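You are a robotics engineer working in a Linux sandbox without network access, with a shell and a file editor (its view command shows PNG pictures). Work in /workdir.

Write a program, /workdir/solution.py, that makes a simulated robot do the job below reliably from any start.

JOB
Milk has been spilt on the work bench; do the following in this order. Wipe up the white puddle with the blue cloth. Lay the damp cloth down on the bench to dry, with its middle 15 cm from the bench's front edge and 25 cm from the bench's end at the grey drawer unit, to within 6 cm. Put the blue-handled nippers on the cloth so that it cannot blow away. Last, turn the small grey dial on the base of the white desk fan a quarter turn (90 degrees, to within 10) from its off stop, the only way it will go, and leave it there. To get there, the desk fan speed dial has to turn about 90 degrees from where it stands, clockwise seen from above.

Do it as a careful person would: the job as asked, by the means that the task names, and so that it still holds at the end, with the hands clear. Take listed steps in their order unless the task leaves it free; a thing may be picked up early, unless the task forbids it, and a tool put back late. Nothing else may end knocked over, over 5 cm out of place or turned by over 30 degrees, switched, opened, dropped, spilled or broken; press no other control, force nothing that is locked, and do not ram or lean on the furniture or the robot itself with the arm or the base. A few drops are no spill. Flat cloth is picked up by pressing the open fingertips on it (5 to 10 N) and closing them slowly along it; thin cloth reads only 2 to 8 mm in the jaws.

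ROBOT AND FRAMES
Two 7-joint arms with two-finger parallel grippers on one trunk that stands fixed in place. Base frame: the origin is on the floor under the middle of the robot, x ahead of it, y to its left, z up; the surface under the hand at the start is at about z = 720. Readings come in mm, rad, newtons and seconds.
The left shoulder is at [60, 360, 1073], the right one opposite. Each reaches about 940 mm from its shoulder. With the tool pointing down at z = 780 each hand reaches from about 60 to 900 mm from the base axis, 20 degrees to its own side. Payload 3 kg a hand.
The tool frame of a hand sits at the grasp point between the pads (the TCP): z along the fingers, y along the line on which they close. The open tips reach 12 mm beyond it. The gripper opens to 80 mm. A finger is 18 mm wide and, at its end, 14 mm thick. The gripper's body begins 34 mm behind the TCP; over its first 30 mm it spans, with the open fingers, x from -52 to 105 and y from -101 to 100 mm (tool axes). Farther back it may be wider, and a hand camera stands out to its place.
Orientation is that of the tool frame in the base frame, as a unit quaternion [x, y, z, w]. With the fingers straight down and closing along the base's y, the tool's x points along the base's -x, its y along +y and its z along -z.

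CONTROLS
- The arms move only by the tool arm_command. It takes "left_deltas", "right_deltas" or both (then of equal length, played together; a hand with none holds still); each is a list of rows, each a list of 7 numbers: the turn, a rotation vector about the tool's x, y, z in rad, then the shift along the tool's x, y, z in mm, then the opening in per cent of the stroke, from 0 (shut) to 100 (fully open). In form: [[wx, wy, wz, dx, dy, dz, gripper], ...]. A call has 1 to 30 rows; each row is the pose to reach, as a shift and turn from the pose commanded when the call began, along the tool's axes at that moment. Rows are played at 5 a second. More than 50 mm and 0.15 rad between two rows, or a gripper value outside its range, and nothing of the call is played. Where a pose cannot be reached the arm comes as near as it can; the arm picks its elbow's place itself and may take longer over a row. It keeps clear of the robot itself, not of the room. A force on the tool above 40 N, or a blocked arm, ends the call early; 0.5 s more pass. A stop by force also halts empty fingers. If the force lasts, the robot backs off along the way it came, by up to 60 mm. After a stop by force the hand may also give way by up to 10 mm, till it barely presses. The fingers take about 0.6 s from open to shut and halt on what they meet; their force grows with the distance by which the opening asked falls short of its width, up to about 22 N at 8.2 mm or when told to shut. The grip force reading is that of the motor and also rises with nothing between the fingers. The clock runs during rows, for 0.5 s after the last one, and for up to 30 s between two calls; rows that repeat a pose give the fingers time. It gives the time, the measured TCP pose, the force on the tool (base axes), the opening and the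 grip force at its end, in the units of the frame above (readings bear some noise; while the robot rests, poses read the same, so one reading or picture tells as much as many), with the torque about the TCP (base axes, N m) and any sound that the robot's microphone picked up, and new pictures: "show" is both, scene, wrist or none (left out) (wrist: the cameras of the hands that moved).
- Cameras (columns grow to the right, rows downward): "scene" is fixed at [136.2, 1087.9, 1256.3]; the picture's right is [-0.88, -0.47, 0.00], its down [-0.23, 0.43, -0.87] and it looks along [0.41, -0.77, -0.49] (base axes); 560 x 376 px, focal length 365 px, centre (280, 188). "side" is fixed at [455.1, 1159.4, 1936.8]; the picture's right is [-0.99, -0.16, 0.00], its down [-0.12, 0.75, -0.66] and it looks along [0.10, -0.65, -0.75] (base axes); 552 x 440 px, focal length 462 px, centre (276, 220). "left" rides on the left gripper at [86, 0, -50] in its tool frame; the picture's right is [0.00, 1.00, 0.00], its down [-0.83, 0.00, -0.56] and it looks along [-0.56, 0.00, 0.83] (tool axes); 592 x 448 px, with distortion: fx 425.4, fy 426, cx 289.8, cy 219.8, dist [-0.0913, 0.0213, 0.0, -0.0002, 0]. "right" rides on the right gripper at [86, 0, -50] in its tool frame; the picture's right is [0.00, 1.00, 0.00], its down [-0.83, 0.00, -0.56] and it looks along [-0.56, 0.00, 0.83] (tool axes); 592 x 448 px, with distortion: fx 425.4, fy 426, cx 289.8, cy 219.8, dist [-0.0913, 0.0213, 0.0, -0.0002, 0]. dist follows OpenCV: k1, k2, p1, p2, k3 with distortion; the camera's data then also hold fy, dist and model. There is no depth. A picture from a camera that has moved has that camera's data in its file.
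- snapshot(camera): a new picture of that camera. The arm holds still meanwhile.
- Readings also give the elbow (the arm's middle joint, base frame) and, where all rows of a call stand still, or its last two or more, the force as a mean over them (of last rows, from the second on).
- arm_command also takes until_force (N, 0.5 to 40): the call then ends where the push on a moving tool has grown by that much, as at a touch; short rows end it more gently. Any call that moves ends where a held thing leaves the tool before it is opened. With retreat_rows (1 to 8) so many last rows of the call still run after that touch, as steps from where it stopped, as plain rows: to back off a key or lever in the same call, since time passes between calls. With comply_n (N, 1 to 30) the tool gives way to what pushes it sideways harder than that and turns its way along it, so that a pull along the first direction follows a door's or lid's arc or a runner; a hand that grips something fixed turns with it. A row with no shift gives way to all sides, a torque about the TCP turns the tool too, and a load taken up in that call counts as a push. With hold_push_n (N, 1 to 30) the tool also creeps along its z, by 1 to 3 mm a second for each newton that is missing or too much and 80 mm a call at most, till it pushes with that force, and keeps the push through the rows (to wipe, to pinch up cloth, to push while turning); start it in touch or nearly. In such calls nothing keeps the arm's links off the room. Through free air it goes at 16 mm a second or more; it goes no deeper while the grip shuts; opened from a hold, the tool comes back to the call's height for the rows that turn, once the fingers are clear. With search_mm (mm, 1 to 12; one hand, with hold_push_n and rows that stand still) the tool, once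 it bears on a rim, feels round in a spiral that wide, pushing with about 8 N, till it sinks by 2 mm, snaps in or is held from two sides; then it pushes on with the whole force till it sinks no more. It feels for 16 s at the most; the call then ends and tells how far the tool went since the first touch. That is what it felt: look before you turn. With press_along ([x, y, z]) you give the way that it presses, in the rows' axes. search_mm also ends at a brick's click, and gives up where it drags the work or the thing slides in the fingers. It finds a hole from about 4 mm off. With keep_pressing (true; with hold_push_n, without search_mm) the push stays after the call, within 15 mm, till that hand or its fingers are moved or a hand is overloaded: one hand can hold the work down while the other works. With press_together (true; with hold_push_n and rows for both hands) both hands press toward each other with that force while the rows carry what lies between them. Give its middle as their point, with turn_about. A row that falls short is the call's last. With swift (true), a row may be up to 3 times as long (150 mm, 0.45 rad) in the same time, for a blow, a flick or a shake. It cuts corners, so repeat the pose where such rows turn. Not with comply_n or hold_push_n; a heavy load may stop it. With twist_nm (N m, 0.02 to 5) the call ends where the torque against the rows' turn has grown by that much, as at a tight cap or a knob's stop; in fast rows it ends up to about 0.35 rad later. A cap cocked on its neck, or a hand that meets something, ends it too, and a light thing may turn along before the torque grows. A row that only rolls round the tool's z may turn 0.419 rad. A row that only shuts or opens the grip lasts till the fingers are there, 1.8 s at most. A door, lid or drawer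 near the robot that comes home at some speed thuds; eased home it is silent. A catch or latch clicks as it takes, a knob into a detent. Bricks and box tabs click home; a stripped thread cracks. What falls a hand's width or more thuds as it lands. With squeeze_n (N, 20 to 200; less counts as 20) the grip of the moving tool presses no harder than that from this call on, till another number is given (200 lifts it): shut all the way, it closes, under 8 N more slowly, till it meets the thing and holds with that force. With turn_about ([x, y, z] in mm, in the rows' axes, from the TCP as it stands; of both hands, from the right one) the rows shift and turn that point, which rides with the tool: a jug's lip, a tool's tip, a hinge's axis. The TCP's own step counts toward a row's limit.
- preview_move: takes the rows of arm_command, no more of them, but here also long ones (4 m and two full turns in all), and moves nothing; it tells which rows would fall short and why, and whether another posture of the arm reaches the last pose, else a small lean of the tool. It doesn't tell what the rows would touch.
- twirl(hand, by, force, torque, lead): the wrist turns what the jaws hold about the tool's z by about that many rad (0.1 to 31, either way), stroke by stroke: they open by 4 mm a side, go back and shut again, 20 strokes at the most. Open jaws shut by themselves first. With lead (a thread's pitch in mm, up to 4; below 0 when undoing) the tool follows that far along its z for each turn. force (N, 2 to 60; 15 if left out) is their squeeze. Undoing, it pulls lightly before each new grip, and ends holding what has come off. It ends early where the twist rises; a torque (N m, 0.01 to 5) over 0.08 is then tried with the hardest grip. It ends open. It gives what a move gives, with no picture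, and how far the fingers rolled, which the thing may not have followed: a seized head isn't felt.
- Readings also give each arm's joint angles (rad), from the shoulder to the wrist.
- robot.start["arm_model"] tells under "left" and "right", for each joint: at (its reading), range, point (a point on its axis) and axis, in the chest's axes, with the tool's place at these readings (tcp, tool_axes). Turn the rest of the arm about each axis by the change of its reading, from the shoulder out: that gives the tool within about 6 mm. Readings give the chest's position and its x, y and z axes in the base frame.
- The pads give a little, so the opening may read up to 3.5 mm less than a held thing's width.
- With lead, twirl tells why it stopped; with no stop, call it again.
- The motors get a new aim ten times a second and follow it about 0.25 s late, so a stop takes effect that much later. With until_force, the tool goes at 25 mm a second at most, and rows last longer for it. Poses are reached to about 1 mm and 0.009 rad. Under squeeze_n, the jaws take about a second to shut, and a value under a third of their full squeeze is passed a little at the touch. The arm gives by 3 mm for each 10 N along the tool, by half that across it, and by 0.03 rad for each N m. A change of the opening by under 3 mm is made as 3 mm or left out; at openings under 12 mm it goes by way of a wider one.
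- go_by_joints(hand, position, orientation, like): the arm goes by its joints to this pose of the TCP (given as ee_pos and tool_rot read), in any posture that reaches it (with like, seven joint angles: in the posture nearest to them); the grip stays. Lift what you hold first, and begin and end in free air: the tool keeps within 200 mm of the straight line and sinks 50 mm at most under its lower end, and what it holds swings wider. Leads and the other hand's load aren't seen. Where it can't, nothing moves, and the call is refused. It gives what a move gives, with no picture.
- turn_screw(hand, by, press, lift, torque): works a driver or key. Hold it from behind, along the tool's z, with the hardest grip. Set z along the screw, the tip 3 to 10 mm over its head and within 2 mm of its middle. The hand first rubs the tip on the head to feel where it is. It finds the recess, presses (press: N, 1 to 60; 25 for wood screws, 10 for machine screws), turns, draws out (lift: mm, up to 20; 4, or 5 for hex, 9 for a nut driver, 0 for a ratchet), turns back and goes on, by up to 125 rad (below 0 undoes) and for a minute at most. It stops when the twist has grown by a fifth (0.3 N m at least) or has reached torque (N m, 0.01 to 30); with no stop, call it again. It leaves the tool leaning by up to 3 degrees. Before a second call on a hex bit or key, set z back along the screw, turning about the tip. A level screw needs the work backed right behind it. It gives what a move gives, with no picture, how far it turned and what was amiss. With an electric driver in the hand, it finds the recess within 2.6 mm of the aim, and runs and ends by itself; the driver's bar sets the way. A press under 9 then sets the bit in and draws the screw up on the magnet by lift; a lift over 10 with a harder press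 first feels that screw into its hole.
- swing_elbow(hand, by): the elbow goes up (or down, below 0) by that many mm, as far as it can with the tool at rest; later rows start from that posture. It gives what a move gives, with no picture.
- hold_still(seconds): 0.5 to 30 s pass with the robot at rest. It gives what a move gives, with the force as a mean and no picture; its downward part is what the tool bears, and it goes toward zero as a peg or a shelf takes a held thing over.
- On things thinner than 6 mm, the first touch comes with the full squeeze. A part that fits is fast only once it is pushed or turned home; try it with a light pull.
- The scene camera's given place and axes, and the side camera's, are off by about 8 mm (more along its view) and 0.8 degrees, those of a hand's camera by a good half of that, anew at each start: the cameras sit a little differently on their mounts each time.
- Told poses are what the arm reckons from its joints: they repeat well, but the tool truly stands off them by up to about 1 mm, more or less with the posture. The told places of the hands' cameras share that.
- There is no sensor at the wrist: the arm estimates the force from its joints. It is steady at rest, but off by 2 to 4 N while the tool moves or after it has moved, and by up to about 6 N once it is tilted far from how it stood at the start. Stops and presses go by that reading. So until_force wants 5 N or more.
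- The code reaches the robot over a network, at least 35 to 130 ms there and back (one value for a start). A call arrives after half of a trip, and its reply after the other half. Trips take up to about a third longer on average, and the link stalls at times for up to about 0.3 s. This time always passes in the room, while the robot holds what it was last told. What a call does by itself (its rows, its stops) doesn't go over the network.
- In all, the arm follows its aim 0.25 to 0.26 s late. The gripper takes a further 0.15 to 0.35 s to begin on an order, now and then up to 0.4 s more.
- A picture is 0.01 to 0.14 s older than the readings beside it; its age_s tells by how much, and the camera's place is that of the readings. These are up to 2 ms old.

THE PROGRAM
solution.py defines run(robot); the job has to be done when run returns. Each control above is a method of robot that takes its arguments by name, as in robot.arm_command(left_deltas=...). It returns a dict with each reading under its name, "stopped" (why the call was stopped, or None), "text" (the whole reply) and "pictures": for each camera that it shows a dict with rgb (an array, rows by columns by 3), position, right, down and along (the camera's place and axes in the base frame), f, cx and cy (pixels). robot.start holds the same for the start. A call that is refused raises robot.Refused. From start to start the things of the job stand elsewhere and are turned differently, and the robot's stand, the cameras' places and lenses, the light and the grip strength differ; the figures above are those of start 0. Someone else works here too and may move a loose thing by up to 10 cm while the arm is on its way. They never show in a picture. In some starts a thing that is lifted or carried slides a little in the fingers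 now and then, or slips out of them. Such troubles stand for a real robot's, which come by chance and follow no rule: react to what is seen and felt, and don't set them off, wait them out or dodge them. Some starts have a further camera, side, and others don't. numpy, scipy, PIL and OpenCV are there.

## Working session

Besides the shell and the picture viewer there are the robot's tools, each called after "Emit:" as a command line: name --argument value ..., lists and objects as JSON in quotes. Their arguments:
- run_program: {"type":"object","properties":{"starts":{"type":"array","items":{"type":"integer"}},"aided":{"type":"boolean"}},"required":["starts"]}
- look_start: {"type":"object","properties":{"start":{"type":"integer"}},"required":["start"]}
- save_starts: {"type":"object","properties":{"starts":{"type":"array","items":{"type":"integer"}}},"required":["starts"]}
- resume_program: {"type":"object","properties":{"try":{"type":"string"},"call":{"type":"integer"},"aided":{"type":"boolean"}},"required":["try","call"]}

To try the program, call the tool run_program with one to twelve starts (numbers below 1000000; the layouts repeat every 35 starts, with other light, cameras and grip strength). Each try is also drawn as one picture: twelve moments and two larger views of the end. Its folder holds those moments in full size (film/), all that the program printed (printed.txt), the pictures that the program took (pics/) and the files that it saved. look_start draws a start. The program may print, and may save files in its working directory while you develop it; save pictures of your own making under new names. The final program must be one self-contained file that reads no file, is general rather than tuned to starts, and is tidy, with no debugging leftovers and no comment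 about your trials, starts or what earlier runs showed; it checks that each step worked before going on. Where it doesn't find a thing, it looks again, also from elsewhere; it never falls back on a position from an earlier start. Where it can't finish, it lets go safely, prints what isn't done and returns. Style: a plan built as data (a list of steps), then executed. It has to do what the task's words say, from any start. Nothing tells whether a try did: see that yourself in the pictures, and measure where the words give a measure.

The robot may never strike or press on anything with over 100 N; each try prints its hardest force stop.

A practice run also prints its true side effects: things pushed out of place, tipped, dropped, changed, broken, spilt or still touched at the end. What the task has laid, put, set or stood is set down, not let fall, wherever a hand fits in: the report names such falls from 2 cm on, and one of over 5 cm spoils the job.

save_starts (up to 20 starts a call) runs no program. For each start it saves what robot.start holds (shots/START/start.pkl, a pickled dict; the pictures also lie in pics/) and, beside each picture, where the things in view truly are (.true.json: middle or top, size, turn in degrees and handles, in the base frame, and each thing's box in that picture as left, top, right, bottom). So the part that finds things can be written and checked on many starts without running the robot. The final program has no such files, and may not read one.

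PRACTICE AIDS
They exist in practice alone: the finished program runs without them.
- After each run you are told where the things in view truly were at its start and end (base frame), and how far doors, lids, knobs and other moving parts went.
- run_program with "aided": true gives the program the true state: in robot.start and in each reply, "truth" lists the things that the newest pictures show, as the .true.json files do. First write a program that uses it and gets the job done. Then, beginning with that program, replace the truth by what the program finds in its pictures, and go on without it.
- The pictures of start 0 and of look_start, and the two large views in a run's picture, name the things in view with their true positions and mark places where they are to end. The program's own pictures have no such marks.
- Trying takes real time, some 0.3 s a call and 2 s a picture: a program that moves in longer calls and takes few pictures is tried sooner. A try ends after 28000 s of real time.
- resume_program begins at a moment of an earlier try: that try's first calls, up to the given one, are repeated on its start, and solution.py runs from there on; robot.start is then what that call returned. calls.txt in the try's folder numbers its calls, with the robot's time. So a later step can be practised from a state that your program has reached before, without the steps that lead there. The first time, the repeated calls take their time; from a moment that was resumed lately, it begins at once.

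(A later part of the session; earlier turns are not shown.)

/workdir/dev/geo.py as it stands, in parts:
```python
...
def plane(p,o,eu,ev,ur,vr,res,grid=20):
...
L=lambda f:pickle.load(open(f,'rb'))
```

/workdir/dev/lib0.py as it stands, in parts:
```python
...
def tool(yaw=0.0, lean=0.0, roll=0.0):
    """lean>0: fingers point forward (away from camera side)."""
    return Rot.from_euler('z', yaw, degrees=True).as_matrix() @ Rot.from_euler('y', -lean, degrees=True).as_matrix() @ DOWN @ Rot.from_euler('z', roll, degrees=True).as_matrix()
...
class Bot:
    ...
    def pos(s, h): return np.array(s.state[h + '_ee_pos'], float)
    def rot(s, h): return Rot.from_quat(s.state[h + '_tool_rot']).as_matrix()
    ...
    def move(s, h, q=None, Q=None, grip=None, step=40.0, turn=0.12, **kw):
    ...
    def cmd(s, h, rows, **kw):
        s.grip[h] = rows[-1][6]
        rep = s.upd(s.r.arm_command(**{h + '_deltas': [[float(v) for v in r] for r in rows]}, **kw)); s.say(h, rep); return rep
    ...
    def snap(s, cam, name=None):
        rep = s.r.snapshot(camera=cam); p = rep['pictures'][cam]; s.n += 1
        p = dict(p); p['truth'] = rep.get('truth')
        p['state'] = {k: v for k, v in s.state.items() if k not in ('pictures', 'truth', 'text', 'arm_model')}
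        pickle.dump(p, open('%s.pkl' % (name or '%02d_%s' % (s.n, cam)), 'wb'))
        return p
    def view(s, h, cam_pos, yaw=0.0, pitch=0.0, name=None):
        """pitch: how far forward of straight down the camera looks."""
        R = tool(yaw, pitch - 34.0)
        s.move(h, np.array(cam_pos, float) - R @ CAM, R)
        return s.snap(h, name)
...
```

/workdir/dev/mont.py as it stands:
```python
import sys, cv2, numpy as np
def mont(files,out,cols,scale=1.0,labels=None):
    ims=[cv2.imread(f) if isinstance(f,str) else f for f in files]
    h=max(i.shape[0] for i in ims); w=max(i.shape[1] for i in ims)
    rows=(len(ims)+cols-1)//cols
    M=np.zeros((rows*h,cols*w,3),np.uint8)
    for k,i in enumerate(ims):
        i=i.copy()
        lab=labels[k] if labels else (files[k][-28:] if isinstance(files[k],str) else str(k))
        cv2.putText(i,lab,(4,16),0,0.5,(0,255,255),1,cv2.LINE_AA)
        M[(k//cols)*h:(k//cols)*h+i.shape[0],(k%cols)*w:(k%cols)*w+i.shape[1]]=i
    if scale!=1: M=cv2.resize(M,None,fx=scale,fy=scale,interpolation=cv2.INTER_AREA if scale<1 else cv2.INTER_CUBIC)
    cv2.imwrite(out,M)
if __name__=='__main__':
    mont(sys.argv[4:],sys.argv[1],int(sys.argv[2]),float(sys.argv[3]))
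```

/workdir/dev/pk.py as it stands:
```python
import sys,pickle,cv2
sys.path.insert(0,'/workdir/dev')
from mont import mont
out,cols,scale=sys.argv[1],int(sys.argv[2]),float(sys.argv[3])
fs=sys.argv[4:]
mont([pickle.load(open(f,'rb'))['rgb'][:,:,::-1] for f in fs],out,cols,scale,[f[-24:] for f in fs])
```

Emit:
run_program --starts '[1]' --aided true

```text
start 1: the program ran to its end; ended at 27 s after 19 calls; force stops 0; side effects: none; picture: runs/005_start1/film.png
truly, at the start (base frame, mm): microfibre cloth middle [553.0, 248.0, 723.0], its own corners [[453.0, 351.0, 725.0], [448.0, 154.0, 723.0], [646.0, 148.0, 723.0], [652.0, 345.0, 724.0]], 100% lying open; bare front of the bench top [375.0, 130.0, 720.0], turned -90.0 degrees; blue end nippers middle [565.0, -101.0, 725.0], turned 91.0 degrees; desk fan speed dial middle [835.0, -300.0, 767.0], turned to 0.0 degrees (shut 0.0, open 120.0); spare end of the long tie wire middle [527.0, -96.0, 720.0], turned to 0.0 degrees (shut -130.0, open 130.0); handle of the blue end nippers middle [584.0, -100.0, 725.0], turned to 15.0 degrees (shut 0.0, open 15.0); spare end of the long tie wire middle [527.0, -79.0, 720.0], turned to 0.0 degrees (shut -130.0, open 130.0); spare end of the long tie wire middle [527.0, -61.0, 720.0], turned -89.0 degrees; spare end of the long tie wire middle [547.0, -61.0, 720.0], turned -89.0 degrees; desk fan vanes middle [863.0, -300.0, 985.0], turned to 0.0 degrees (shut 0.0, open 180.0); green tub middle [720.0, -140.0, 753.0], turned -90.0 degrees; single notch middle [605.0, -20.0, 726.0], turned -60.0 degrees; single runner middle [650.0, 70.0, 742.0], turned -90.0 degrees; single runner middle [650.0, -20.0, 742.0], turned -50.0 degrees; single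 notch middle [605.0, 70.0, 726.0], turned -90.0 degrees; spare end of the long tie wire middle [565.0, 71.0, 720.0], turned to 0.0 degrees (shut -130.0, open 130.0)
truly, at the end (base frame, mm): microfibre cloth middle [384.0, 76.0, 723.0], its own corners [[285.0, 180.0, 725.0], [279.0, -17.0, 723.0], [475.0, -26.0, 723.0], [484.0, 172.0, 724.0]], 100% lying open; bare front of the bench top [375.0, 130.0, 720.0], turned -90.0 degrees; blue end nippers middle [565.0, -101.0, 725.0], turned 91.0 degrees; desk fan speed dial middle [835.0, -300.0, 767.0], turned to 0.0 degrees (shut 0.0, open 120.0); single notch middle [605.0, -20.0, 726.0], turned -60.0 degrees; single notch middle [605.0, 25.0, 726.0], turned -75.0 degrees; handle of the blue end nippers middle [584.0, -100.0, 725.0], turned to 15.0 degrees (shut 0.0, open 15.0); single notch middle [605.0, 70.0, 726.0], turned -90.0 degrees; single runner middle [650.0, -20.0, 742.0], turned -50.0 degrees; single runner middle [650.0, 25.0, 742.0], turned -70.0 degrees; single runner middle [650.0, 70.0, 742.0], turned -90.0 degrees; green tub middle [720.0, -140.0, 753.0], turned -90.0 degrees; white tub middle [750.0, -10.0, 753.0], turned -90.0 degrees
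truly, parts that move: desk fan speed dial turns from 0 (shut) to 120 (open) degrees: 0 at the start, 0 to 0 on the way, 0 at the end; spare end of the long tie wire turns from -130 (shut) to 130 (open) degrees: 0 at the start, 0 to 0 on the way, 0 at the end; handle of the blue end nippers turns from 0 (shut) to 15 (open) degrees: 15 at the start, 15 to 15 on the way, 15 at the end; spare end of the long tie wire turns from -130 (shut) to 130 (open) degrees: 0 at the start, 0 to 0 on the way, 0 at the end; desk fan vanes turns from 0 (shut) to 180 (open) degrees: 0 at the start, 0 to 0 on the way, 0 at the end; spare end of the long tie wire turns from -130 (shut) to 130 (open) degrees: 0 at the start, 0 to 0 on the way, 0 at the end; spare end of the long tie wire turns from -130 (shut) to 130 (open) degrees: 0 at the start, 0 to 0 on the way, 0 at the end; spare end of the long tie wire turns from -130 (shut) to 130 (open) degrees: -0 at the start, -0 to -0 on the way, -0 at the end
 aim [385. 175. 790.] at [385.7, 175.2, 790.5] F [-1.2, 1.7, -0.2] T [-0.16, -0.12, 0.07] gap 80.0 gf 0.0 stop None
t=18.1 left aim [385. 175. 750.] at [385.2, 175.1, 750.3] F [1.0, 0.2, -0.8] T [-0.03, 0.09, 0.13] gap 80.0 gf 0.1 stop None
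t=19.8 left aim [385. 175. 725.] at [385.2, 174.8, 736.4] F [0.5, 2.1, 3.7] T [-0.11, -0.02, 0.22] gap 80.0 gf 0.0 stop stopped in row 5 (left hand): the force on the tool changed by as much as was asked; the commanded pose now lies on the row's line, as far along as the tool got
    >> stopped in row 5 (left hand): the force on the tool changed by as much as was asked; the commanded pose now lies on the row's line, as far along as the tool got
A2 {'centre': [385.0, 247.0, 723.0], 'own_corners': [[285.0, 351.0, 725.0], [280.0, 154.0, 723.0], [478.0, 147.0, 723.0], [484.0, 344.0, 724.0]], 'top_z': 727.0, 'lies_open': 1.0}
t=24.8 left aim None at [384.7, 5.3, 735.8] F [1.6, 5.3, 8.0] T [0.0, 0.1, 0.1] gap 80.0 gf 0.1 stop None
    >> left hand out of reach, approached as far as the arm can: row 22 (row 22: joint 5, 6 at its end (1 is at the shoulder); short by 4.0 mm and 0.0 rad)
A3 {'centre': [384.0, 78.0, 723.0], 'own_corners': [[285.0, 182.0, 725.0], [280.0, -16.0, 723.0], [476.0, -22.0, 723.0], [483.0, 175.0, 724.0]], 'top_z': 728.0, 'lies_open': 1.0}
t=25.6 left aim None at [383.9, 3.9, 735.9] F [1.3, 4.1, 7.8] T [0.02, 0.11, 0.01] gap 80.0 gf 0.0 stop None
    >> left hand out of reach, approached as far as the arm can: row 1 (row 1: joint 5, 6 at its end (1 is at the shoulder); short by 6.0 mm and 0.0 rad)
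A4 {'centre': [384.0, 77.0, 723.0], 'own_corners': [[285.0, 180.0, 725.0], [280.0, -17.0, 723.0], [476.0, -24.0, 723.0], [483.0, 173.0, 724.0]], 'top_z': 728.0, 'lies_open': 1.0}
t=26.4 left aim [383.9   3.9 835.9] at [383.9, 4.0, 735.9] F [1.1, 3.5, 8.1] T [0.0, 0.11, 0.01] gap 80.0 gf 0.1 stop None
    >> left hand out of reach, approached as far as the arm can: row 1 (row 1: joint 5, 6 at its end (1 is at the shoulder); short by 34.0 mm and 0.017 rad)
t=27.3 left aim [ 443.3  -50.  1060.5] at [384.1, 2.4, 743.6] F [-0.7, 0.8, -0.9] T [-0.04, -0.11, 0.15] gap 80.0 gf 0.1 stop None
    >> left hand out of reach, approached as far as the arm can: row 1 (row 1: joint 5, 6 at its end (1 is at the shoulder); short by 13.0 mm and 0.052 rad)
A6 {'centre': [384.0, 76.0, 723.0], 'own_corners': [[285.0, 180.0, 725.0], [279.0, -17.0, 723.0], [475.0, -26.0, 723.0], [484.0, 172.0, 724.0]], 'top_z': 727.0, 'lies_open': 1.0}
```

```bash
cd /workdir; R=runs/005_start1; head -12 $R/printed.txt | cut -c1-260; python3 dev/pk.py view/a.png 3 1 $R/{A0,A1,A2,A3,A5,A6}.pkl; python3 - <<'E'
import pickle
for n in ['A0','A1','A2','A3']:
    p=pickle.load(open(f'runs/005_start1/{n}.pkl','rb')); print(n,p['state']['left_joint angles'],p['state']['left_elbow'],p['state'].get("left joints allow a turn about the tool's z of"))
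for n in ['H1','H2','H3','C1']:
    p=pickle.load(open(f'runs/004_start1/{n}.pkl','rb')); print(n,p['state']['right_joint angles'],p['state']['right_elbow'],p['state'].get("right joints allow a turn about the tool's z of"), p['state']['left_joint angles'])
E
```

```text
t=1.8 right aim [ 400. -400. 1000.] at [400.0, -400.1, 999.9] F [-0.3, 0.7, 0.9] T [-0.18, 0.11, 0.08] gap 80.0 gf 0.0 stop None
t=4.1 left aim [475. 250. 760.] at [475.1, 250.0, 760.3] F [0.2, 0.2, 1.0] T [-0.04, -0.2, 0.18] gap 80.0 gf 0.0 stop None
t=6.2 left aim [475. 250. 725.] at [475.0, 250.0, 736.7] F [0.2, 1.3, 2.0] T [-0.03, -0.13, 0.14] gap 80.0 gf 0.0 stop stopped in row 7 (left hand): the force on the tool changed by as much as was asked; the commanded pose now lies on the row's line, as far al
    >> stopped in row 7 (left hand): the force on the tool changed by as much as was asked; the commanded pose now lies on the row's line, as far along as the tool got
A0 {'centre': [553.0, 248.0, 723.0], 'own_corners': [[453.0, 351.0, 726.0], [448.0, 155.0, 723.0], [646.0, 148.0, 723.0], [652.0, 345.0, 724.0]], 'top_z': 727.0, 'lies_open': 1.0}
t=11.0 left aim None at [308.5, 249.7, 736.0] F [4.1, 1.1, 7.6] T [0.19, 0.04, 0.16] gap 80.0 gf 0.0 stop None
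A1 {'centre': [386.0, 248.0, 723.0], 'own_corners': [[287.0, 351.0, 726.0], [282.0, 154.0, 723.0], [480.0, 148.0, 723.0], [485.0, 345.0, 724.0]], 'top_z': 727.0, 'lies_open': 1.0}
t=13.8 left aim [308.5 249.7 796. ] at [306.4, 249.4, 794.0] F [-1.0, 0.8, -0.3] T [-0.03, -0.19, 0.14] gap 80.0 gf 0.1 stop None
t=17.2 left aim [385. 175. 790.] at [385.7, 175.2, 790.5] F [-1.2, 1.7, -0.2] T [-0.16, -0.12, 0.07] gap 80.0 gf 0.0 stop None
t=18.1 left aim [385. 175. 750.] at [385.2, 175.1, 750.3] F [1.0, 0.2, -0.8] T [-0.03, 0.09, 0.13] gap 80.0 gf 0.1 stop None
t=19.8 left aim [385. 175. 725.] at [385.2, 174.8, 736.4] F [0.5, 2.1, 3.7] T [-0.11, -0.02, 0.22] gap 80.0 gf 0.0 stop stopped in row 5 (left hand): the force on the tool changed by as much as was asked; the commanded pose now lies on the row's line, as far a
    >> stopped in row 5 (left hand): the force on the tool changed by as much as was asked; the commanded pose now lies on the row's line, as far along as the tool got
A0 [0.22, 0.475, 0.019, 2.557, -0.091, 0.108, 0.326] [272.0, 311.0, 1316.0] [4.712, -2.618]
A1 [0.429, 0.384, -0.014, 2.998, -0.014, -0.244, 0.429] [237.9, 279.9, 1334.9] [5.236, -2.793]
A2 [0.173, 0.677, 0.508, 2.255, 2.267, -0.412, -0.161] [302.9, 277.0, 1274.1] [3.84, -2.793]
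A3 [0.613, 0.867, 0.33, 1.751, 2.683, -0.599, -0.354] [283.0, 169.9, 1218.2] [3.142, -2.443]
H1 [0.202, 0.014, 0.161, 2.566, -0.005, 0.562, 0.367] [141.2, -329.9, 1387.9] [1.571, -4.014] [0.639, -0.091, -0.281, 2.498, 1.356, 0.895, -2.231]
H2 [0.185, 0.017, 0.178, 2.559, -0.007, 0.569, -1.204] [143.1, -330.0, 1387.1] [3.142, -2.443] [0.637, -0.091, -0.281, 2.498, 1.354, 0.895, -2.229]
H3 [-1.215, 1.035, 1.566, 2.463, -1.222, 1.155, -3.54] [232.1, -586.0, 1233.9] [6.283, -0.175] [0.637, -0.089, -0.281, 2.496, 1.354, 0.895, -2.229]
C1 [-1.175, 1.721, 1.686, 2.442, -1.583, 1.754, -3.643] [256.9, -618.0, 1034.8] [5.585, 0.0] [0.637, -0.089, -0.281, 2.496, 1.354, 0.895, -2.229]
```

View /workdir/view/a.png

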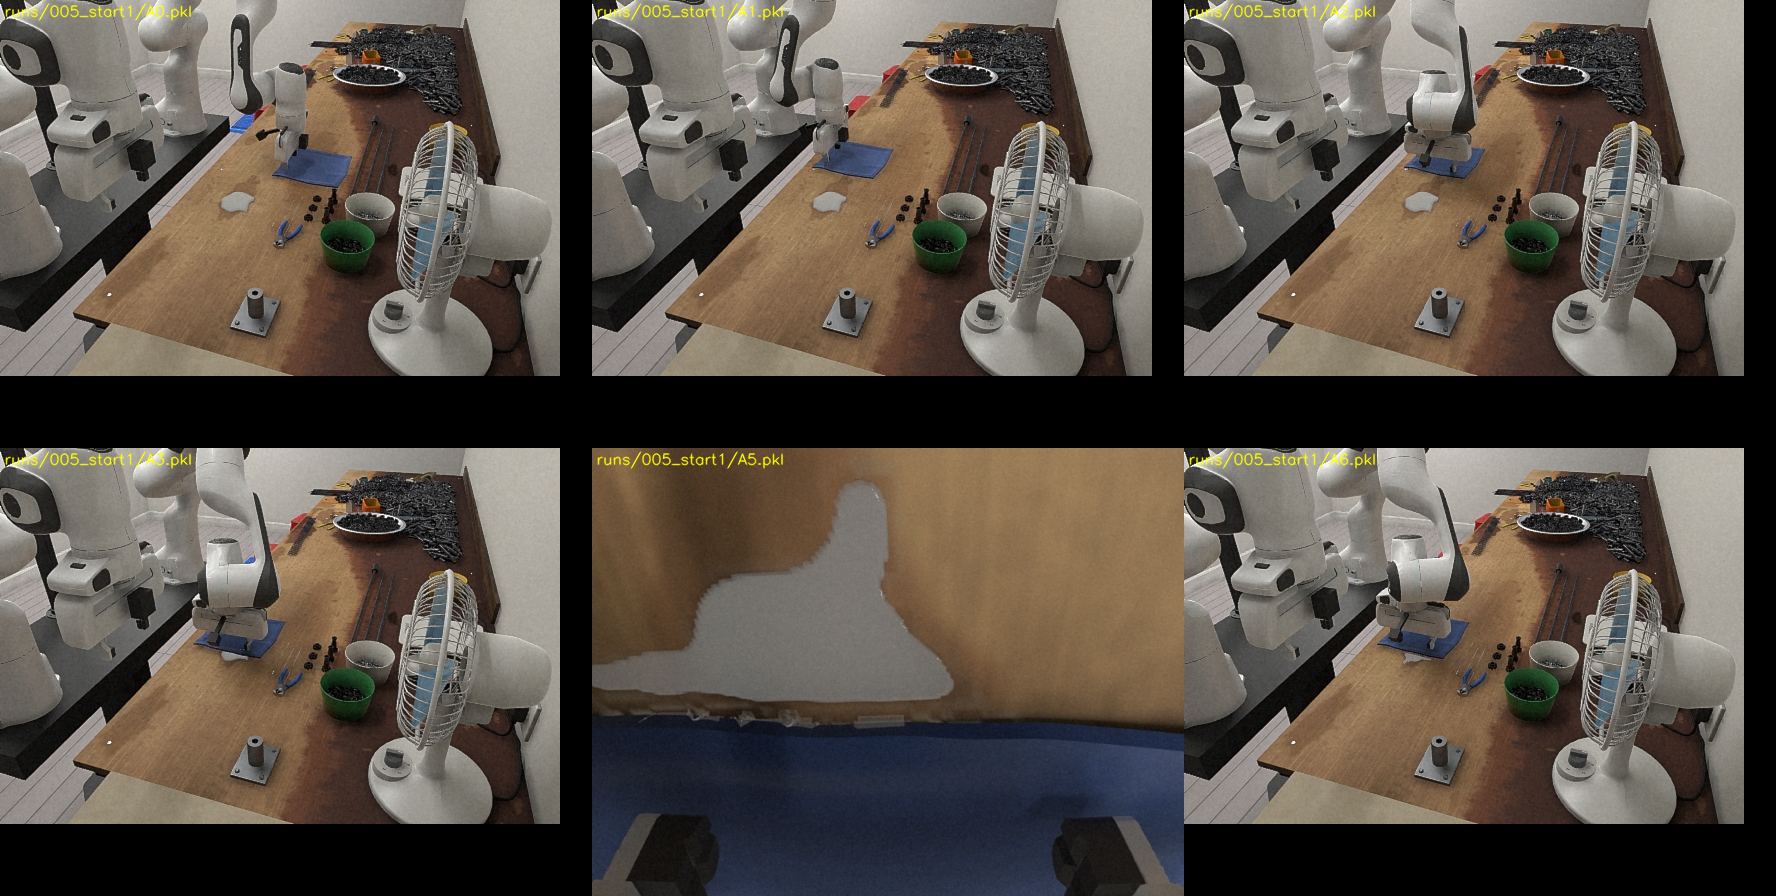

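```bash
cd /workdir; cat >> dev/lib0.py <<'E'
def cloth(b, tag, cam='scene'):
    p = b.snap(cam, tag)
    c = [t for t in p['truth'] if t['name'] == 'microfibre cloth']
    if c: print(tag, {k: c[0][k] for k in ('centre', 'own_corners', 'top_z', 'lies_open')})
def slide(b, h, pts, step=8, push=6):
    """pts: xy offsets from now"""
    R = b.rot(h); p = np.zeros(2); out = []
    for q in pts:
        q = np.array(q, float); n = max(1, int(np.ceil(np.linalg.norm(q - p) / step)))
        out += [p + (q - p) * k / n for k in range(1, n + 1)]; p = q
    base = np.zeros(2)
    for i in range(0, len(out), 30):
        ch = out[i:i + 30]
        b.cmd(h, [[0, 0, 0, *(R.T @ [*(c - base), 0]), b.grip[h]] for c in ch], hold_push_n=push, press_along=[float(v) for v in R.T @ [0, 0, -1]])
        base = ch[-1]
    print('   joints', b.state[h + '_joint angles'])
E
cat > dev/e4.py <<'E'
def run(robot):
    b = Bot(robot)
    b.move('right', [400, -420, 1000], tool(0,0))
    b.view('right', [400, -330, 1000], yaw=90, pitch=45, name='B0')
    R = tool(0, -15)
    b.move('left', [553, 248, 755], R)
    b.move('left', [553, 248, 725], R, step=5, until_force=6)
    slide(b, 'left', [[-160, 0]])
    cloth(b, 'B1', 'right')
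    slide(b, 'left', [[0, -110]])
    for i in range(6):
        slide(b, 'left', [[0, -40]], step=4)
        cloth(b, 'B%d' % (i + 2), 'right')
    slide(b, 'left', [[0, 300]])
    cloth(b, 'B8', 'right')
    b.move('left', b.pos('left') + [0,0,100], R)
    b.view('left', [400, 0, 1150], name='B9')
E
cat dev/lib0.py dev/e4.py > solution.py
```

```text
(no output)
```

Emit:
run_program --starts '[31]' --aided true

```text
start 31: the program ran to its end; ended at 46 s after 26 calls; force stops 0; side effects: none; picture: runs/006_start31/film.png
truly, at the start (base frame, mm): microfibre cloth middle [553.0, 248.0, 723.0], its own corners [[453.0, 351.0, 725.0], [448.0, 154.0, 723.0], [646.0, 148.0, 723.0], [652.0, 345.0, 724.0]], 100% lying open; bare front of the bench top [375.0, 130.0, 720.0], turned -90.0 degrees; blue end nippers middle [698.0, -369.0, 725.0], turned 25.0 degrees; desk fan speed dial middle [835.0, -300.0, 767.0], turned to 0.0 degrees (shut 0.0, open 120.0); desk fan vanes middle [863.0, -300.0, 985.0], turned to 0.0 degrees (shut 0.0, open 180.0); handle of the blue end nippers middle [708.0, -386.0, 725.0], turned to 15.0 degrees (shut 0.0, open 15.0); spare end of the long tie wire middle [546.0, 36.0, 720.0], turned 91.0 degrees; single notch middle [605.0, 70.0, 726.0], turned -90.0 degrees; spare end of the long tie wire middle [566.0, 36.0, 720.0], turned 91.0 degrees; single runner middle [650.0, 70.0, 742.0], turned -90.0 degrees; single notch middle [605.0, 25.0, 726.0], turned -75.0 degrees; single runner middle [650.0, 25.0, 742.0], turned -70.0 degrees; single notch middle [605.0, -20.0, 726.0], turned -60.0 degrees; desk fan middle [905.0, -300.0, 919.0], turned -90.0 degrees; single runner middle [650.0, -20.0,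 742.0], turned -50.0 degrees; green tub middle [720.0, -140.0, 753.0], turned -90.0 degrees
truly, at the end (base frame, mm): microfibre cloth middle [393.0, 192.0, 723.0], its own corners [[293.0, 292.0, 725.0], [295.0, 96.0, 723.0], [480.0, 92.0, 723.0], [492.0, 289.0, 724.0]], 100% lying open; bare front of the bench top [375.0, 130.0, 720.0], turned -90.0 degrees; blue end nippers middle [698.0, -369.0, 725.0], turned 25.0 degrees; desk fan speed dial middle [835.0, -300.0, 767.0], turned to 0.0 degrees (shut 0.0, open 120.0); spare end of the long tie wire middle [547.0, -79.0, 720.0], turned to 0.0 degrees (shut -130.0, open 130.0); spare end of the long tie wire middle [567.0, -79.0, 720.0], turned to 0.0 degrees (shut -130.0, open 130.0); spare end of the long tie wire middle [525.0, 54.0, 720.0], turned to -0.0 degrees (shut -130.0, open 130.0); spare end of the long tie wire middle [545.0, 54.0, 720.0], turned to -0.0 degrees (shut -130.0, open 130.0); spare end of the long tie wire middle [565.0, 54.0, 720.0], turned to -0.0 degrees (shut -130.0, open 130.0); single notch middle [605.0, -20.0, 726.0], turned -60.0 degrees; single notch middle [605.0, 25.0, 726.0], turned -75.0 degrees; single notch middle [605.0, 70.0, 726.0], turned -90.0 degrees; single runner middle [650.0, -20.0, 742.0], turned -50.0 degrees; single runner middle [650.0, 25.0, 742.0], turned -70.0 degrees; single runner middle [650.0, 70.0, 742.0], turned -90.0 degrees; green tub middle [720.0, -140.0, 753.0], turned -90.0 degrees
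truly, parts that move: desk fan speed dial turns from 0 (shut) to 120 (open) degrees: 0 at the start, 0 to 0 on the way, 0 at the end; desk fan vanes turns from 0 (shut) to 180 (open) degrees: 0 at the start, 0 to 0 on the way, 0 at the end; handle of the blue end nippers turns from 0 (shut) to 15 (open) degrees: 15 at the start, 15 to 15 on the way, 15 at the end; spare end of the long tie wire turns from -130 (shut) to 130 (open) degrees: 0 at the start, 0 to 0 on the way, 0 at the end; spare end of the long tie wire turns from -130 (shut) to 130 (open) degrees: 0 at the start, 0 to 0 on the way, 0 at the end; spare end of the long tie wire turns from -130 (shut) to 130 (open) degrees: 0 at the start, 0 to 0 on the way, 0 at the end; spare end of the long tie wire turns from -130 (shut) to 130 (open) degrees: 0 at the start, 0 to 0 on the way, 0 at the end; spare end of the long tie wire turns from -130 (shut) to 130 (open) degrees: 0 at the start, 0 to 0 on the way, 0 at the end
0, 'lies_open': 0.96}
t=22.9 left aim None at [393.7, 58.2, 737.2] F [0.6, 2.1, 6.0] T [0.07, 0.18, 0.08] gap 79.9 gf 0.1 stop None
   joints [0.527, 0.524, 0.162, 2.363, 0.176, 0.471, 0.51]
B3 {'centre': [394.0, 62.0, 724.0], 'own_corners': [[297.0, 164.0, 725.0], [301.0, -31.0, 723.0], [473.0, -37.0, 723.0], [490.0, 157.0, 724.0]], 'top_z': 739.0, 'lies_open': 0.94}
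t=25.6 left aim None at [393.7, 18.6, 737.0] F [0.0, 3.4, 7.2] T [-0.04, -0.07, 0.15] gap 79.9 gf 0.1 stop None
   joints [0.583, 0.565, 0.168, 2.278, 0.169, 0.51, 0.576]
B4 {'centre': [393.0, 25.0, 725.0], 'own_corners': [[297.0, 125.0, 725.0], [301.0, -69.0, 723.0], [473.0, -51.0, 723.0], [491.0, 117.0, 724.0]], 'top_z': 754.0, 'lies_open': 0.88}
t=28.2 left aim None at [393.9, -22.2, 737.1] F [0.7, 2.7, 5.4] T [0.01, 0.01, 0.12] gap 79.9 gf 0.0 stop None
   joints [0.637, 0.613, 0.171, 2.178, 0.161, 0.552, 0.639]
B5 {'centre': [392.0, -15.0, 726.0], 'own_corners': [[297.0, 84.0, 725.0], [300.0, -113.0, 723.0], [470.0, -43.0, 723.0], [492.0, 74.0, 724.0]], 'top_z': 760.0, 'lies_open': 0.85}
t=30.9 left aim None at [394.2, -62.1, 737.3] F [-0.5, 1.6, 7.4] T [0.06, -0.03, 0.17] gap 79.9 gf 0.1 stop None
   joints [0.688, 0.665, 0.171, 2.072, 0.152, 0.597, 0.698]
B6 {'centre': [393.0, -55.0, 725.0], 'own_corners': [[297.0, 44.0, 725.0], [303.0, -154.0, 723.0], [456.0, -63.0, 724.0], [493.0, 33.0, 724.0]], 'top_z': 742.0, 'lies_open': 0.87}
t=33.6 left aim None at [393.8, -101.9, 737.3] F [0.7, 2.7, 5.0] T [-0.09, 0.02, 0.17] gap 79.9 gf 0.1 stop None
   joints [0.737, 0.723, 0.171, 1.955, 0.141, 0.648, 0.752]
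B7 {'centre': [393.0, -95.0, 725.0], 'own_corners': [[297.0, 4.0, 725.0], [304.0, -193.0, 723.0], [455.0, -102.0, 723.0], [493.0, -7.0, 724.0]], 'top_z': 742.0, 'lies_open': 0.86}
t=40.2 left aim None at [393.2, 133.5, 736.9] F [0.1, -2.9, 5.9] T [0.12, -0.19, 0.06] gap 79.9 gf 0.1 stop None
t=42.5 left aim None at [393.3, 197.1, 737.1] F [0.1, -2.3, 4.4] T [0.23, -0.08, 0.21] gap 79.9 gf 0.0 stop None
   joints [0.309, 0.419, 0.115, 2.595, 0.166, 0.374, 0.26]
B8 {'centre': [393.0, 192.0, 723.0], 'own_corners': [[293.0, 292.0, 725.0], [295.0, 96.0, 723.0], [480.0, 91.0, 723.0], [492.0, 288.0, 724.0]], 'top_z': 727.0, 'lies_open': 1.0}
t=43.8 left aim [393.3 197.1 837.1] at [392.4, 197.9, 835.2] F [0.9, 0.1, 2.0] T [0.21, 0.02, 0.02] gap 79.9 gf 0.1 stop None
t=46.0 left aim [ 443.3    0.  1060.5] at [443.1, -0.2, 1061.5] F [0.7, -1.3, 1.2] T [0.22, -0.05, -0.02] gap 79.9 gf 0.0 stop None
```

```bash
cd /workdir; R=$(ls -d runs/* | tail -1); grep -v '>> stopped' $R/printed.txt | cut -c1-220; python3 dev/pk.py view/a.png 4 0.75 $R/B?.pkl
```

```text
t=1.6 right aim [ 400. -420. 1000.] at [400.1, -419.4, 999.5] F [2.1, 0.8, -0.6] T [-0.03, 0.37, -0.08] gap 79.9 gf 0.0 stop None
t=5.1 right aim [ 400.  -236.   967.3] at [399.9, -236.5, 968.1] F [0.8, -0.4, 0.1] T [0.12, 0.09, 0.02] gap 79.9 gf 0.1 stop None
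t=7.7 left aim [553. 248. 755.] at [553.1, 247.7, 755.1] F [0.0, -1.1, 4.0] T [0.17, -0.1, 0.1] gap 79.9 gf 0.0 stop None
t=9.6 left aim [553. 248. 725.] at [553.2, 248.3, 737.2] F [-0.5, 0.9, 3.0] T [-0.05, -0.06, 0.16] gap 79.9 gf 0.0 stop stopped in row 6 (left hand): the force on the tool changed by as much as was asked; the commanded p
t=14.2 left aim None at [394.0, 248.1, 737.2] F [0.4, -1.1, 4.8] T [0.21, -0.14, 0.11] gap 79.9 gf 0.1 stop None
   joints [0.244, 0.394, 0.065, 2.646, 0.15, 0.353, 0.159]
B1 {'centre': [394.0, 247.0, 723.0], 'own_corners': [[295.0, 351.0, 725.0], [289.0, 154.0, 723.0], [487.0, 147.0, 723.0], [492.0, 344.0, 724.0]], 'top_z': 727.0, 'lies_open': 1.0}
t=17.6 left aim None at [393.2, 138.4, 737.4] F [-1.0, 1.0, 5.6] T [-0.05, -0.04, 0.08] gap 79.9 gf 0.0 stop None
   joints [0.412, 0.454, 0.138, 2.512, 0.18, 0.412, 0.367]
t=20.2 left aim None at [393.6, 98.2, 737.2] F [-0.9, 1.1, 4.8] T [0.14, -0.16, 0.09] gap 79.9 gf 0.0 stop None
   joints [0.471, 0.487, 0.152, 2.442, 0.18, 0.44, 0.44]
B2 {'centre': [393.0, 101.0, 724.0], 'own_corners': [[296.0, 204.0, 725.0], [298.0, 8.0, 723.0], [479.0, 1.0, 723.0], [490.0, 197.0, 724.0]], 'top_z': 737.0, 'lies_open': 0.96}
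t=22.9 left aim None at [393.7, 58.2, 737.2] F [0.6, 2.1, 6.0] T [0.07, 0.18, 0.08] gap 79.9 gf 0.1 stop None
   joints [0.527, 0.524, 0.162, 2.363, 0.176, 0.471, 0.51]
B3 {'centre': [394.0, 62.0, 724.0], 'own_corners': [[297.0, 164.0, 725.0], [301.0, -31.0, 723.0], [473.0, -37.0, 723.0], [490.0, 157.0, 724.0]], 'top_z': 739.0, 'lies_open': 0.94}
t=25.6 left aim None at [393.7, 18.6, 737.0] F [0.0, 3.4, 7.2] T [-0.04, -0.07, 0.15] gap 79.9 gf 0.1 stop None
   joints [0.583, 0.565, 0.168, 2.278, 0.169, 0.51, 0.576]
B4 {'centre': [393.0, 25.0, 725.0], 'own_corners': [[297.0, 125.0, 725.0], [301.0, -69.0, 723.0], [473.0, -51.0, 723.0], [491.0, 117.0, 724.0]], 'top_z': 754.0, 'lies_open': 0.88}
t=28.2 left aim None at [393.9, -22.2, 737.1] F [0.7, 2.7, 5.4] T [0.01, 0.01, 0.12] gap 79.9 gf 0.0 stop None
   joints [0.637, 0.613, 0.171, 2.178, 0.161, 0.552, 0.639]
B5 {'centre': [392.0, -15.0, 726.0], 'own_corners': [[297.0, 84.0, 725.0], [300.0, -113.0, 723.0], [470.0, -43.0, 723.0], [492.0, 74.0, 724.0]], 'top_z': 760.0, 'lies_open': 0.85}
t=30.9 left aim None at [394.2, -62.1, 737.3] F [-0.5, 1.6, 7.4] T [0.06, -0.03, 0.17] gap 79.9 gf 0.1 stop None
   joints [0.688, 0.665, 0.171, 2.072, 0.152, 0.597, 0.698]
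B6 {'centre': [393.0, -55.0, 725.0], 'own_corners': [[297.0, 44.0, 725.0], [303.0, -154.0, 723.0], [456.0, -63.0, 724.0], [493.0, 33.0, 724.0]], 'top_z': 742.0, 'lies_open': 0.87}
t=33.6 left aim None at [393.8, -101.9, 737.3] F [0.7, 2.7, 5.0] T [-0.09, 0.02, 0.17] gap 79.9 gf 0.1 stop None
   joints [0.737, 0.723, 0.171, 1.955, 0.141, 0.648, 0.752]
B7 {'centre': [393.0, -95.0, 725.0], 'own_corners': [[297.0, 4.0, 725.0], [304.0, -193.0, 723.0], [455.0, -102.0, 723.0], [493.0, -7.0, 724.0]], 'top_z': 742.0, 'lies_open': 0.86}
t=40.2 left aim None at [393.2, 133.5, 736.9] F [0.1, -2.9, 5.9] T [0.12, -0.19, 0.06] gap 79.9 gf 0.1 stop None
t=42.5 left aim None at [393.3, 197.1, 737.1] F [0.1, -2.3, 4.4] T [0.23, -0.08, 0.21] gap 79.9 gf 0.0 stop None
   joints [0.309, 0.419, 0.115, 2.595, 0.166, 0.374, 0.26]
B8 {'centre': [393.0, 192.0, 723.0], 'own_corners': [[293.0, 292.0, 725.0], [295.0, 96.0, 723.0], [480.0, 91.0, 723.0], [492.0, 288.0, 724.0]], 'top_z': 727.0, 'lies_open': 1.0}
t=43.8 left aim [393.3 197.1 837.1] at [392.4, 197.9, 835.2] F [0.9, 0.1, 2.0] T [0.21, 0.02, 0.02] gap 79.9 gf 0.1 stop None
t=46.0 left aim [ 443.3    0.  1060.5] at [443.1, -0.2, 1061.5] F [0.7, -1.3, 1.2] T [0.22, -0.05, -0.02] gap 79.9 gf 0.0 stop None
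```

View /workdir/view/a.png

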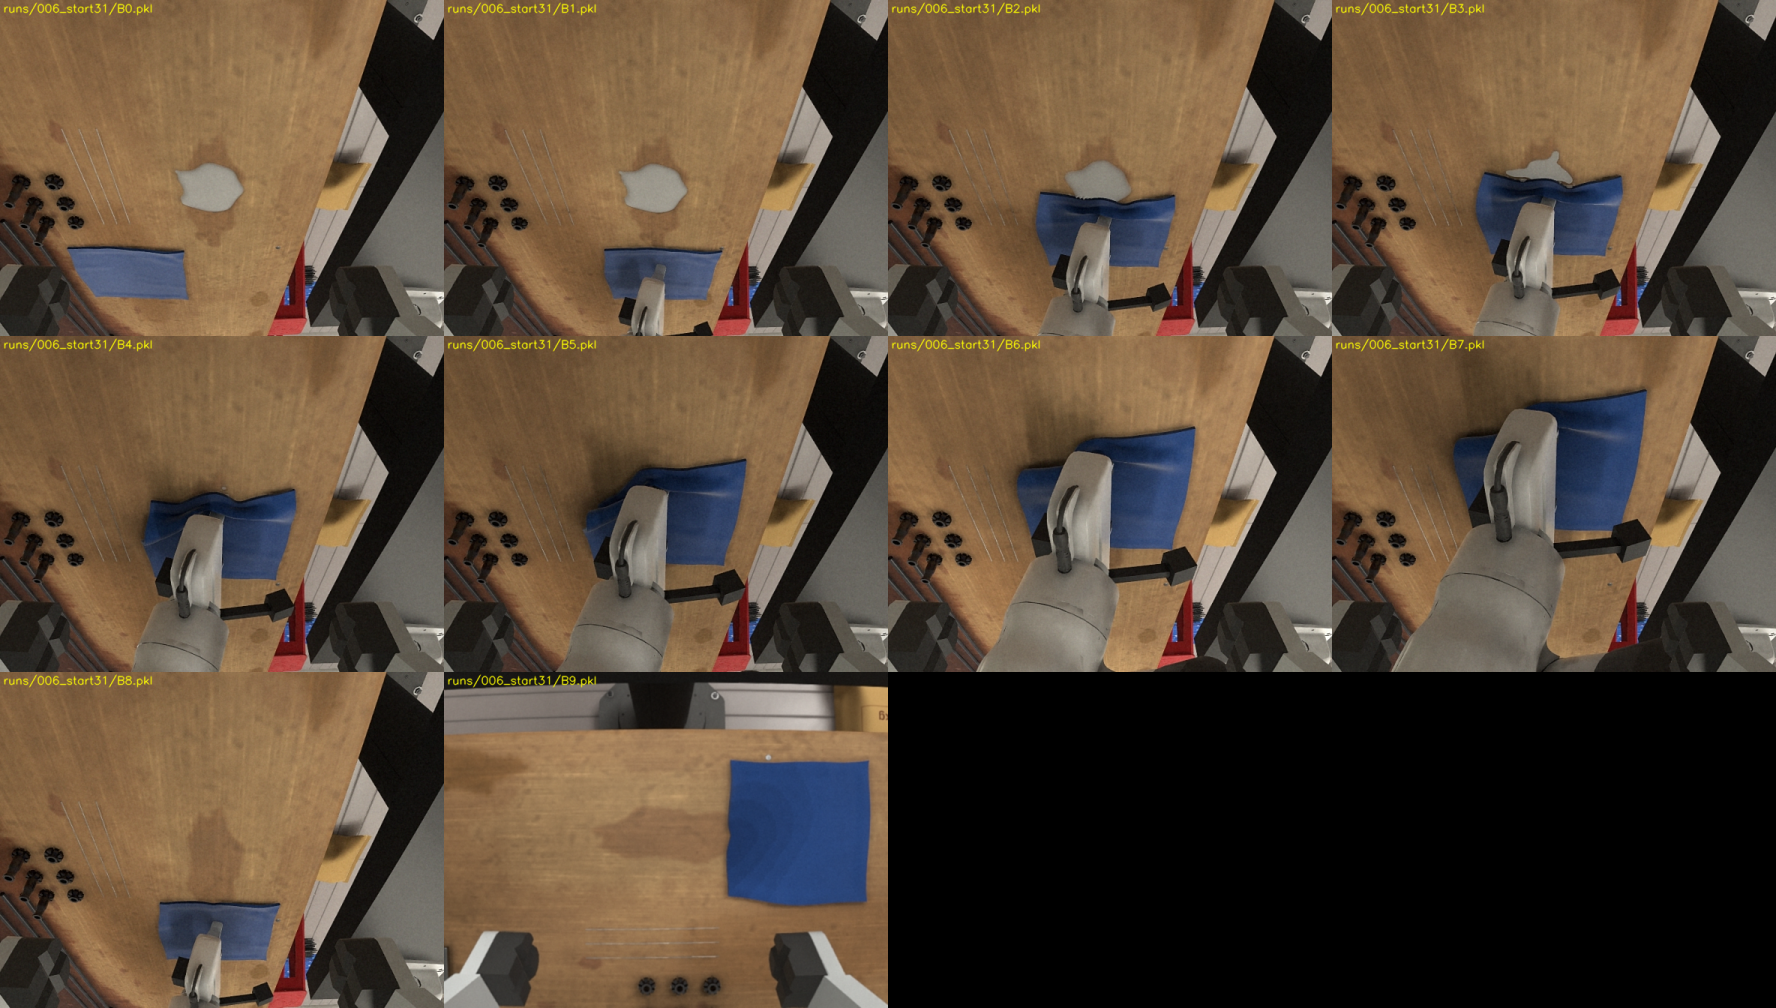

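```bash
cd /workdir; python3 - <<'E'
import sys; sys.path.insert(0,'dev')
from geo import *; from mont import mont
a=plane(L('runs/004_start1/S1.pkl'),[0,-340,0],[1,0,0],[0,0,1],(540,680),(690,820),0.25,10)
b=plane(L('runs/003_start1/D3.pkl'),[835,0,0],[0,1,0],[0,0,1],(-345,-255),(730,815),0.16,10)
c=plane(L('runs/003_start1/D4.pkl'),[835,-300,0],[-np.sin(0.611),np.cos(0.611),0],[0,0,1],(-45,45),(730,815),0.16,10)
d=plane(L('runs/003_start1/R3.pkl'),[0,0,728],[0,1,0],[-1,0,0],(-170,-30),(-630,-500),0.25,10)
e=plane(L('runs/003_start1/R3.pkl'),[0,0,726],[0,1,0],[-1,0,0],(-410,-270),(-670,-540),0.25,10)
f=plane(L('runs/004_start1/S2.pkl'),[0,-300,0],[1,0,0],[0,0,1],(790,880),(725,810),0.16,10)
mont([a,b,c,d,e,f],'view/a.png',3,0.9)
E
```

```text
(no output)
```

View /workdir/view/a.png

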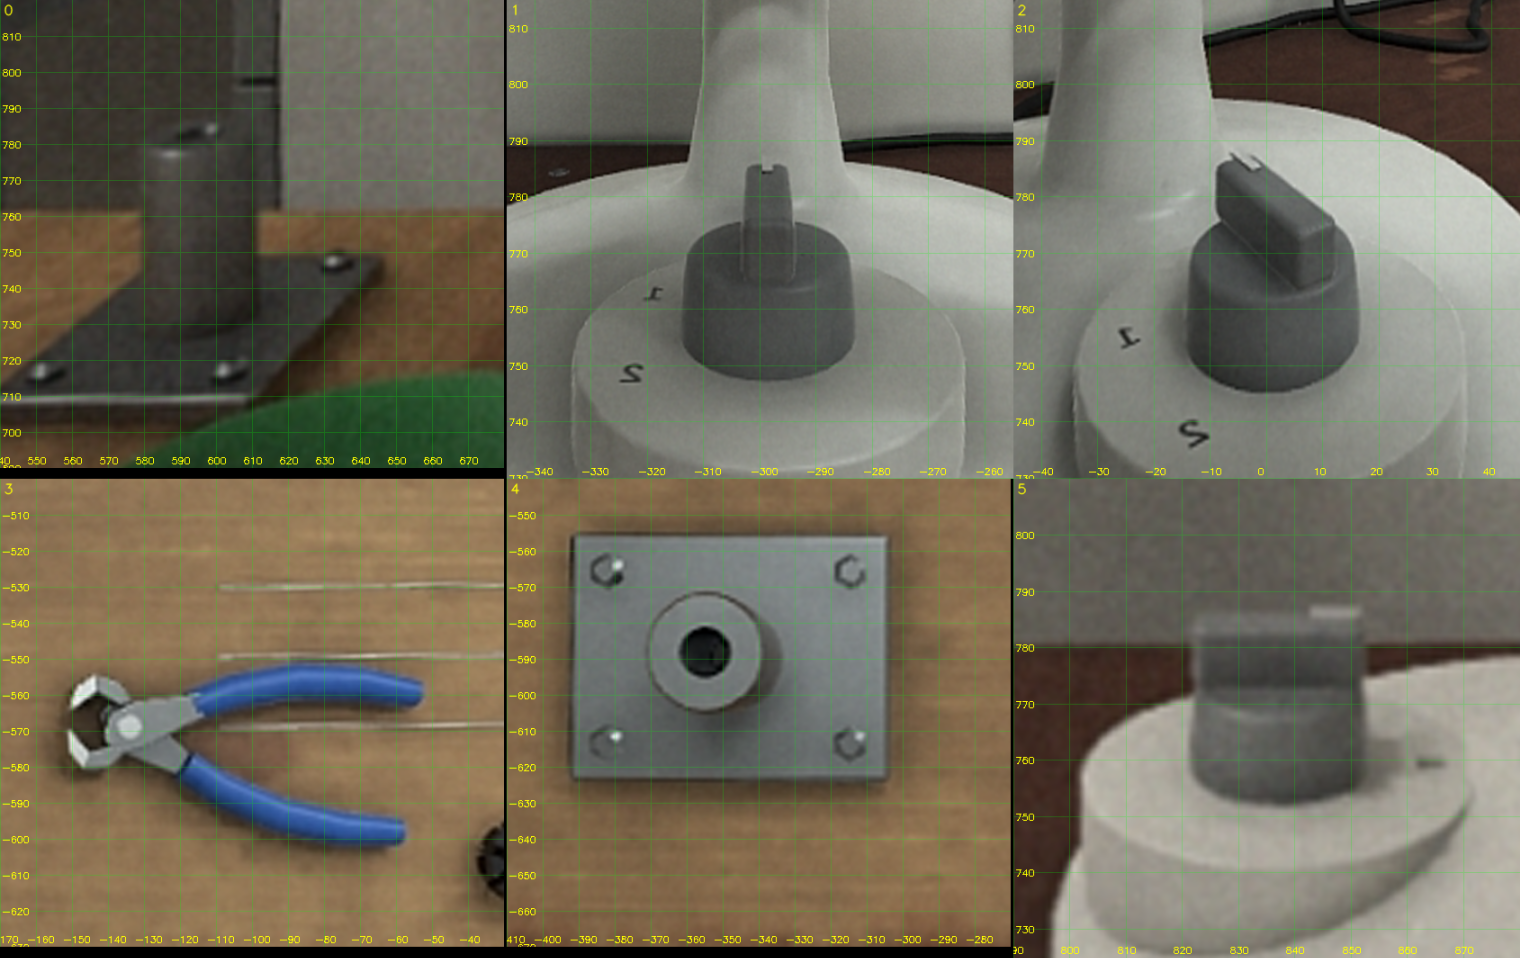

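```bash
cd /workdir; cat > dev/clear.py <<'E'
import numpy as np, sys
sys.path.insert(0,'/workdir/dev')
from lib0 import tool
from scipy.spatial import cKDTree
def box(x,y,z,s=4):
    g=[np.linspace(a,b,max(2,int((b-a)/s)+1)) for a,b in (x,y,z)]
    return np.stack(np.meshgrid(*g,indexing='ij'),-1).reshape(-1,3)
def cyl(r,z,s=4):
    a=np.linspace(0,2*np.pi,int(2*np.pi*r/s)); zz=np.arange(z[0],z[1]+1,s)
    A,Z=np.meshgrid(a,zz); return np.stack([r*np.cos(A),r*np.sin(A),Z],-1).reshape(-1,3)
PARTS=dict(body=box((-22,22),(-101,101),(-113,-34)),bx=box((-54,-30),(-18,18),(-84,-46)),
 cam=np.array([92,0,-66])+box((-13,13),(-14,14),(-13,13))@tool(0,34).T,l7=cyl(45,(-270,-110)),prot=box((-24,24),(-92,-40),(-150,-115)))
def fan():
    x=np.linspace(-50,50,80); r=134*(1-np.abs(x/50)**3)**(1/3); a=np.linspace(0,2*np.pi,240)
    P=[np.stack([870+xx+0*a,-300+rr*np.cos(a),985+rr*np.sin(a)],-1) for xx,rr in zip(x,r)]
    return np.concatenate(P)
ENV=dict(cage=fan(),stem=cyl(19,(750,920),2)+[902,-300,0],tub=cyl(58,(720,785),2)+[720,-140,0],post=cyl(14,(720,780),2)+[590,-350,0],
   base=np.concatenate([cyl(r,(z,z),2) for r,z in zip(np.linspace(95,20,38),np.linspace(732,758,38))])+[890,-300,0], hous=cyl(34,(740,756),2)+[835,-300,0])
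T={k:cKDTree(v) for k,v in ENV.items()}
def clear(p,R):
    best=[]
    for n,P in PARTS.items():
        W=p+P@R.T
        best.append((W[:,2].min()-720,n,'bench'))
        for k,t in T.items(): best.append((t.query(W,distance_upper_bound=60)[0].min(),n,k))
    return min(best)
if __name__=='__main__':
  for lean in (38,42,46,50):
    print(lean,' | '.join('%d: %.0f %s-%s'%(yaw,*clear(np.array([833,-300,775.]),tool(yaw,lean))) for yaw in (-45,-35,-25,-10,0,10,25,35,45,60)))
E
python3 dev/clear.py
```

```text
38 -45: 0 bx-cage | -35: 0 bx-cage | -25: 0 bx-cage | -10: 3 bx-cage | 0: 5 bx-cage | 10: 3 bx-cage | 25: 1 bx-cage | 35: 1 bx-cage | 45: 0 bx-cage | 60: 0 prot-cage
42 -45: 1 bx-cage | -35: 2 bx-cage | -25: 4 bx-cage | -10: 8 bx-cage | 0: 9 bx-cage | 10: 8 bx-cage | 25: 4 bx-cage | 35: 2 bx-cage | 45: 1 bx-cage | 60: 1 bx-cage
46 -45: 3 bx-cage | -35: 6 bx-cage | -25: 8 bx-cage | -10: 12 bx-cage | 0: 13 bx-cage | 10: 12 bx-cage | 25: 8 bx-cage | 35: 6 bx-cage | 45: 3 bx-cage | 60: 1 bx-cage
50 -45: 7 bx-cage | -35: 10 bx-cage | -25: 12 bx-cage | -10: 13 cam-bench | 0: 13 cam-bench | 10: 13 cam-bench | 25: 12 bx-cage | 35: 10 bx-cage | 45: 7 bx-cage | 60: 2 bx-cage
```

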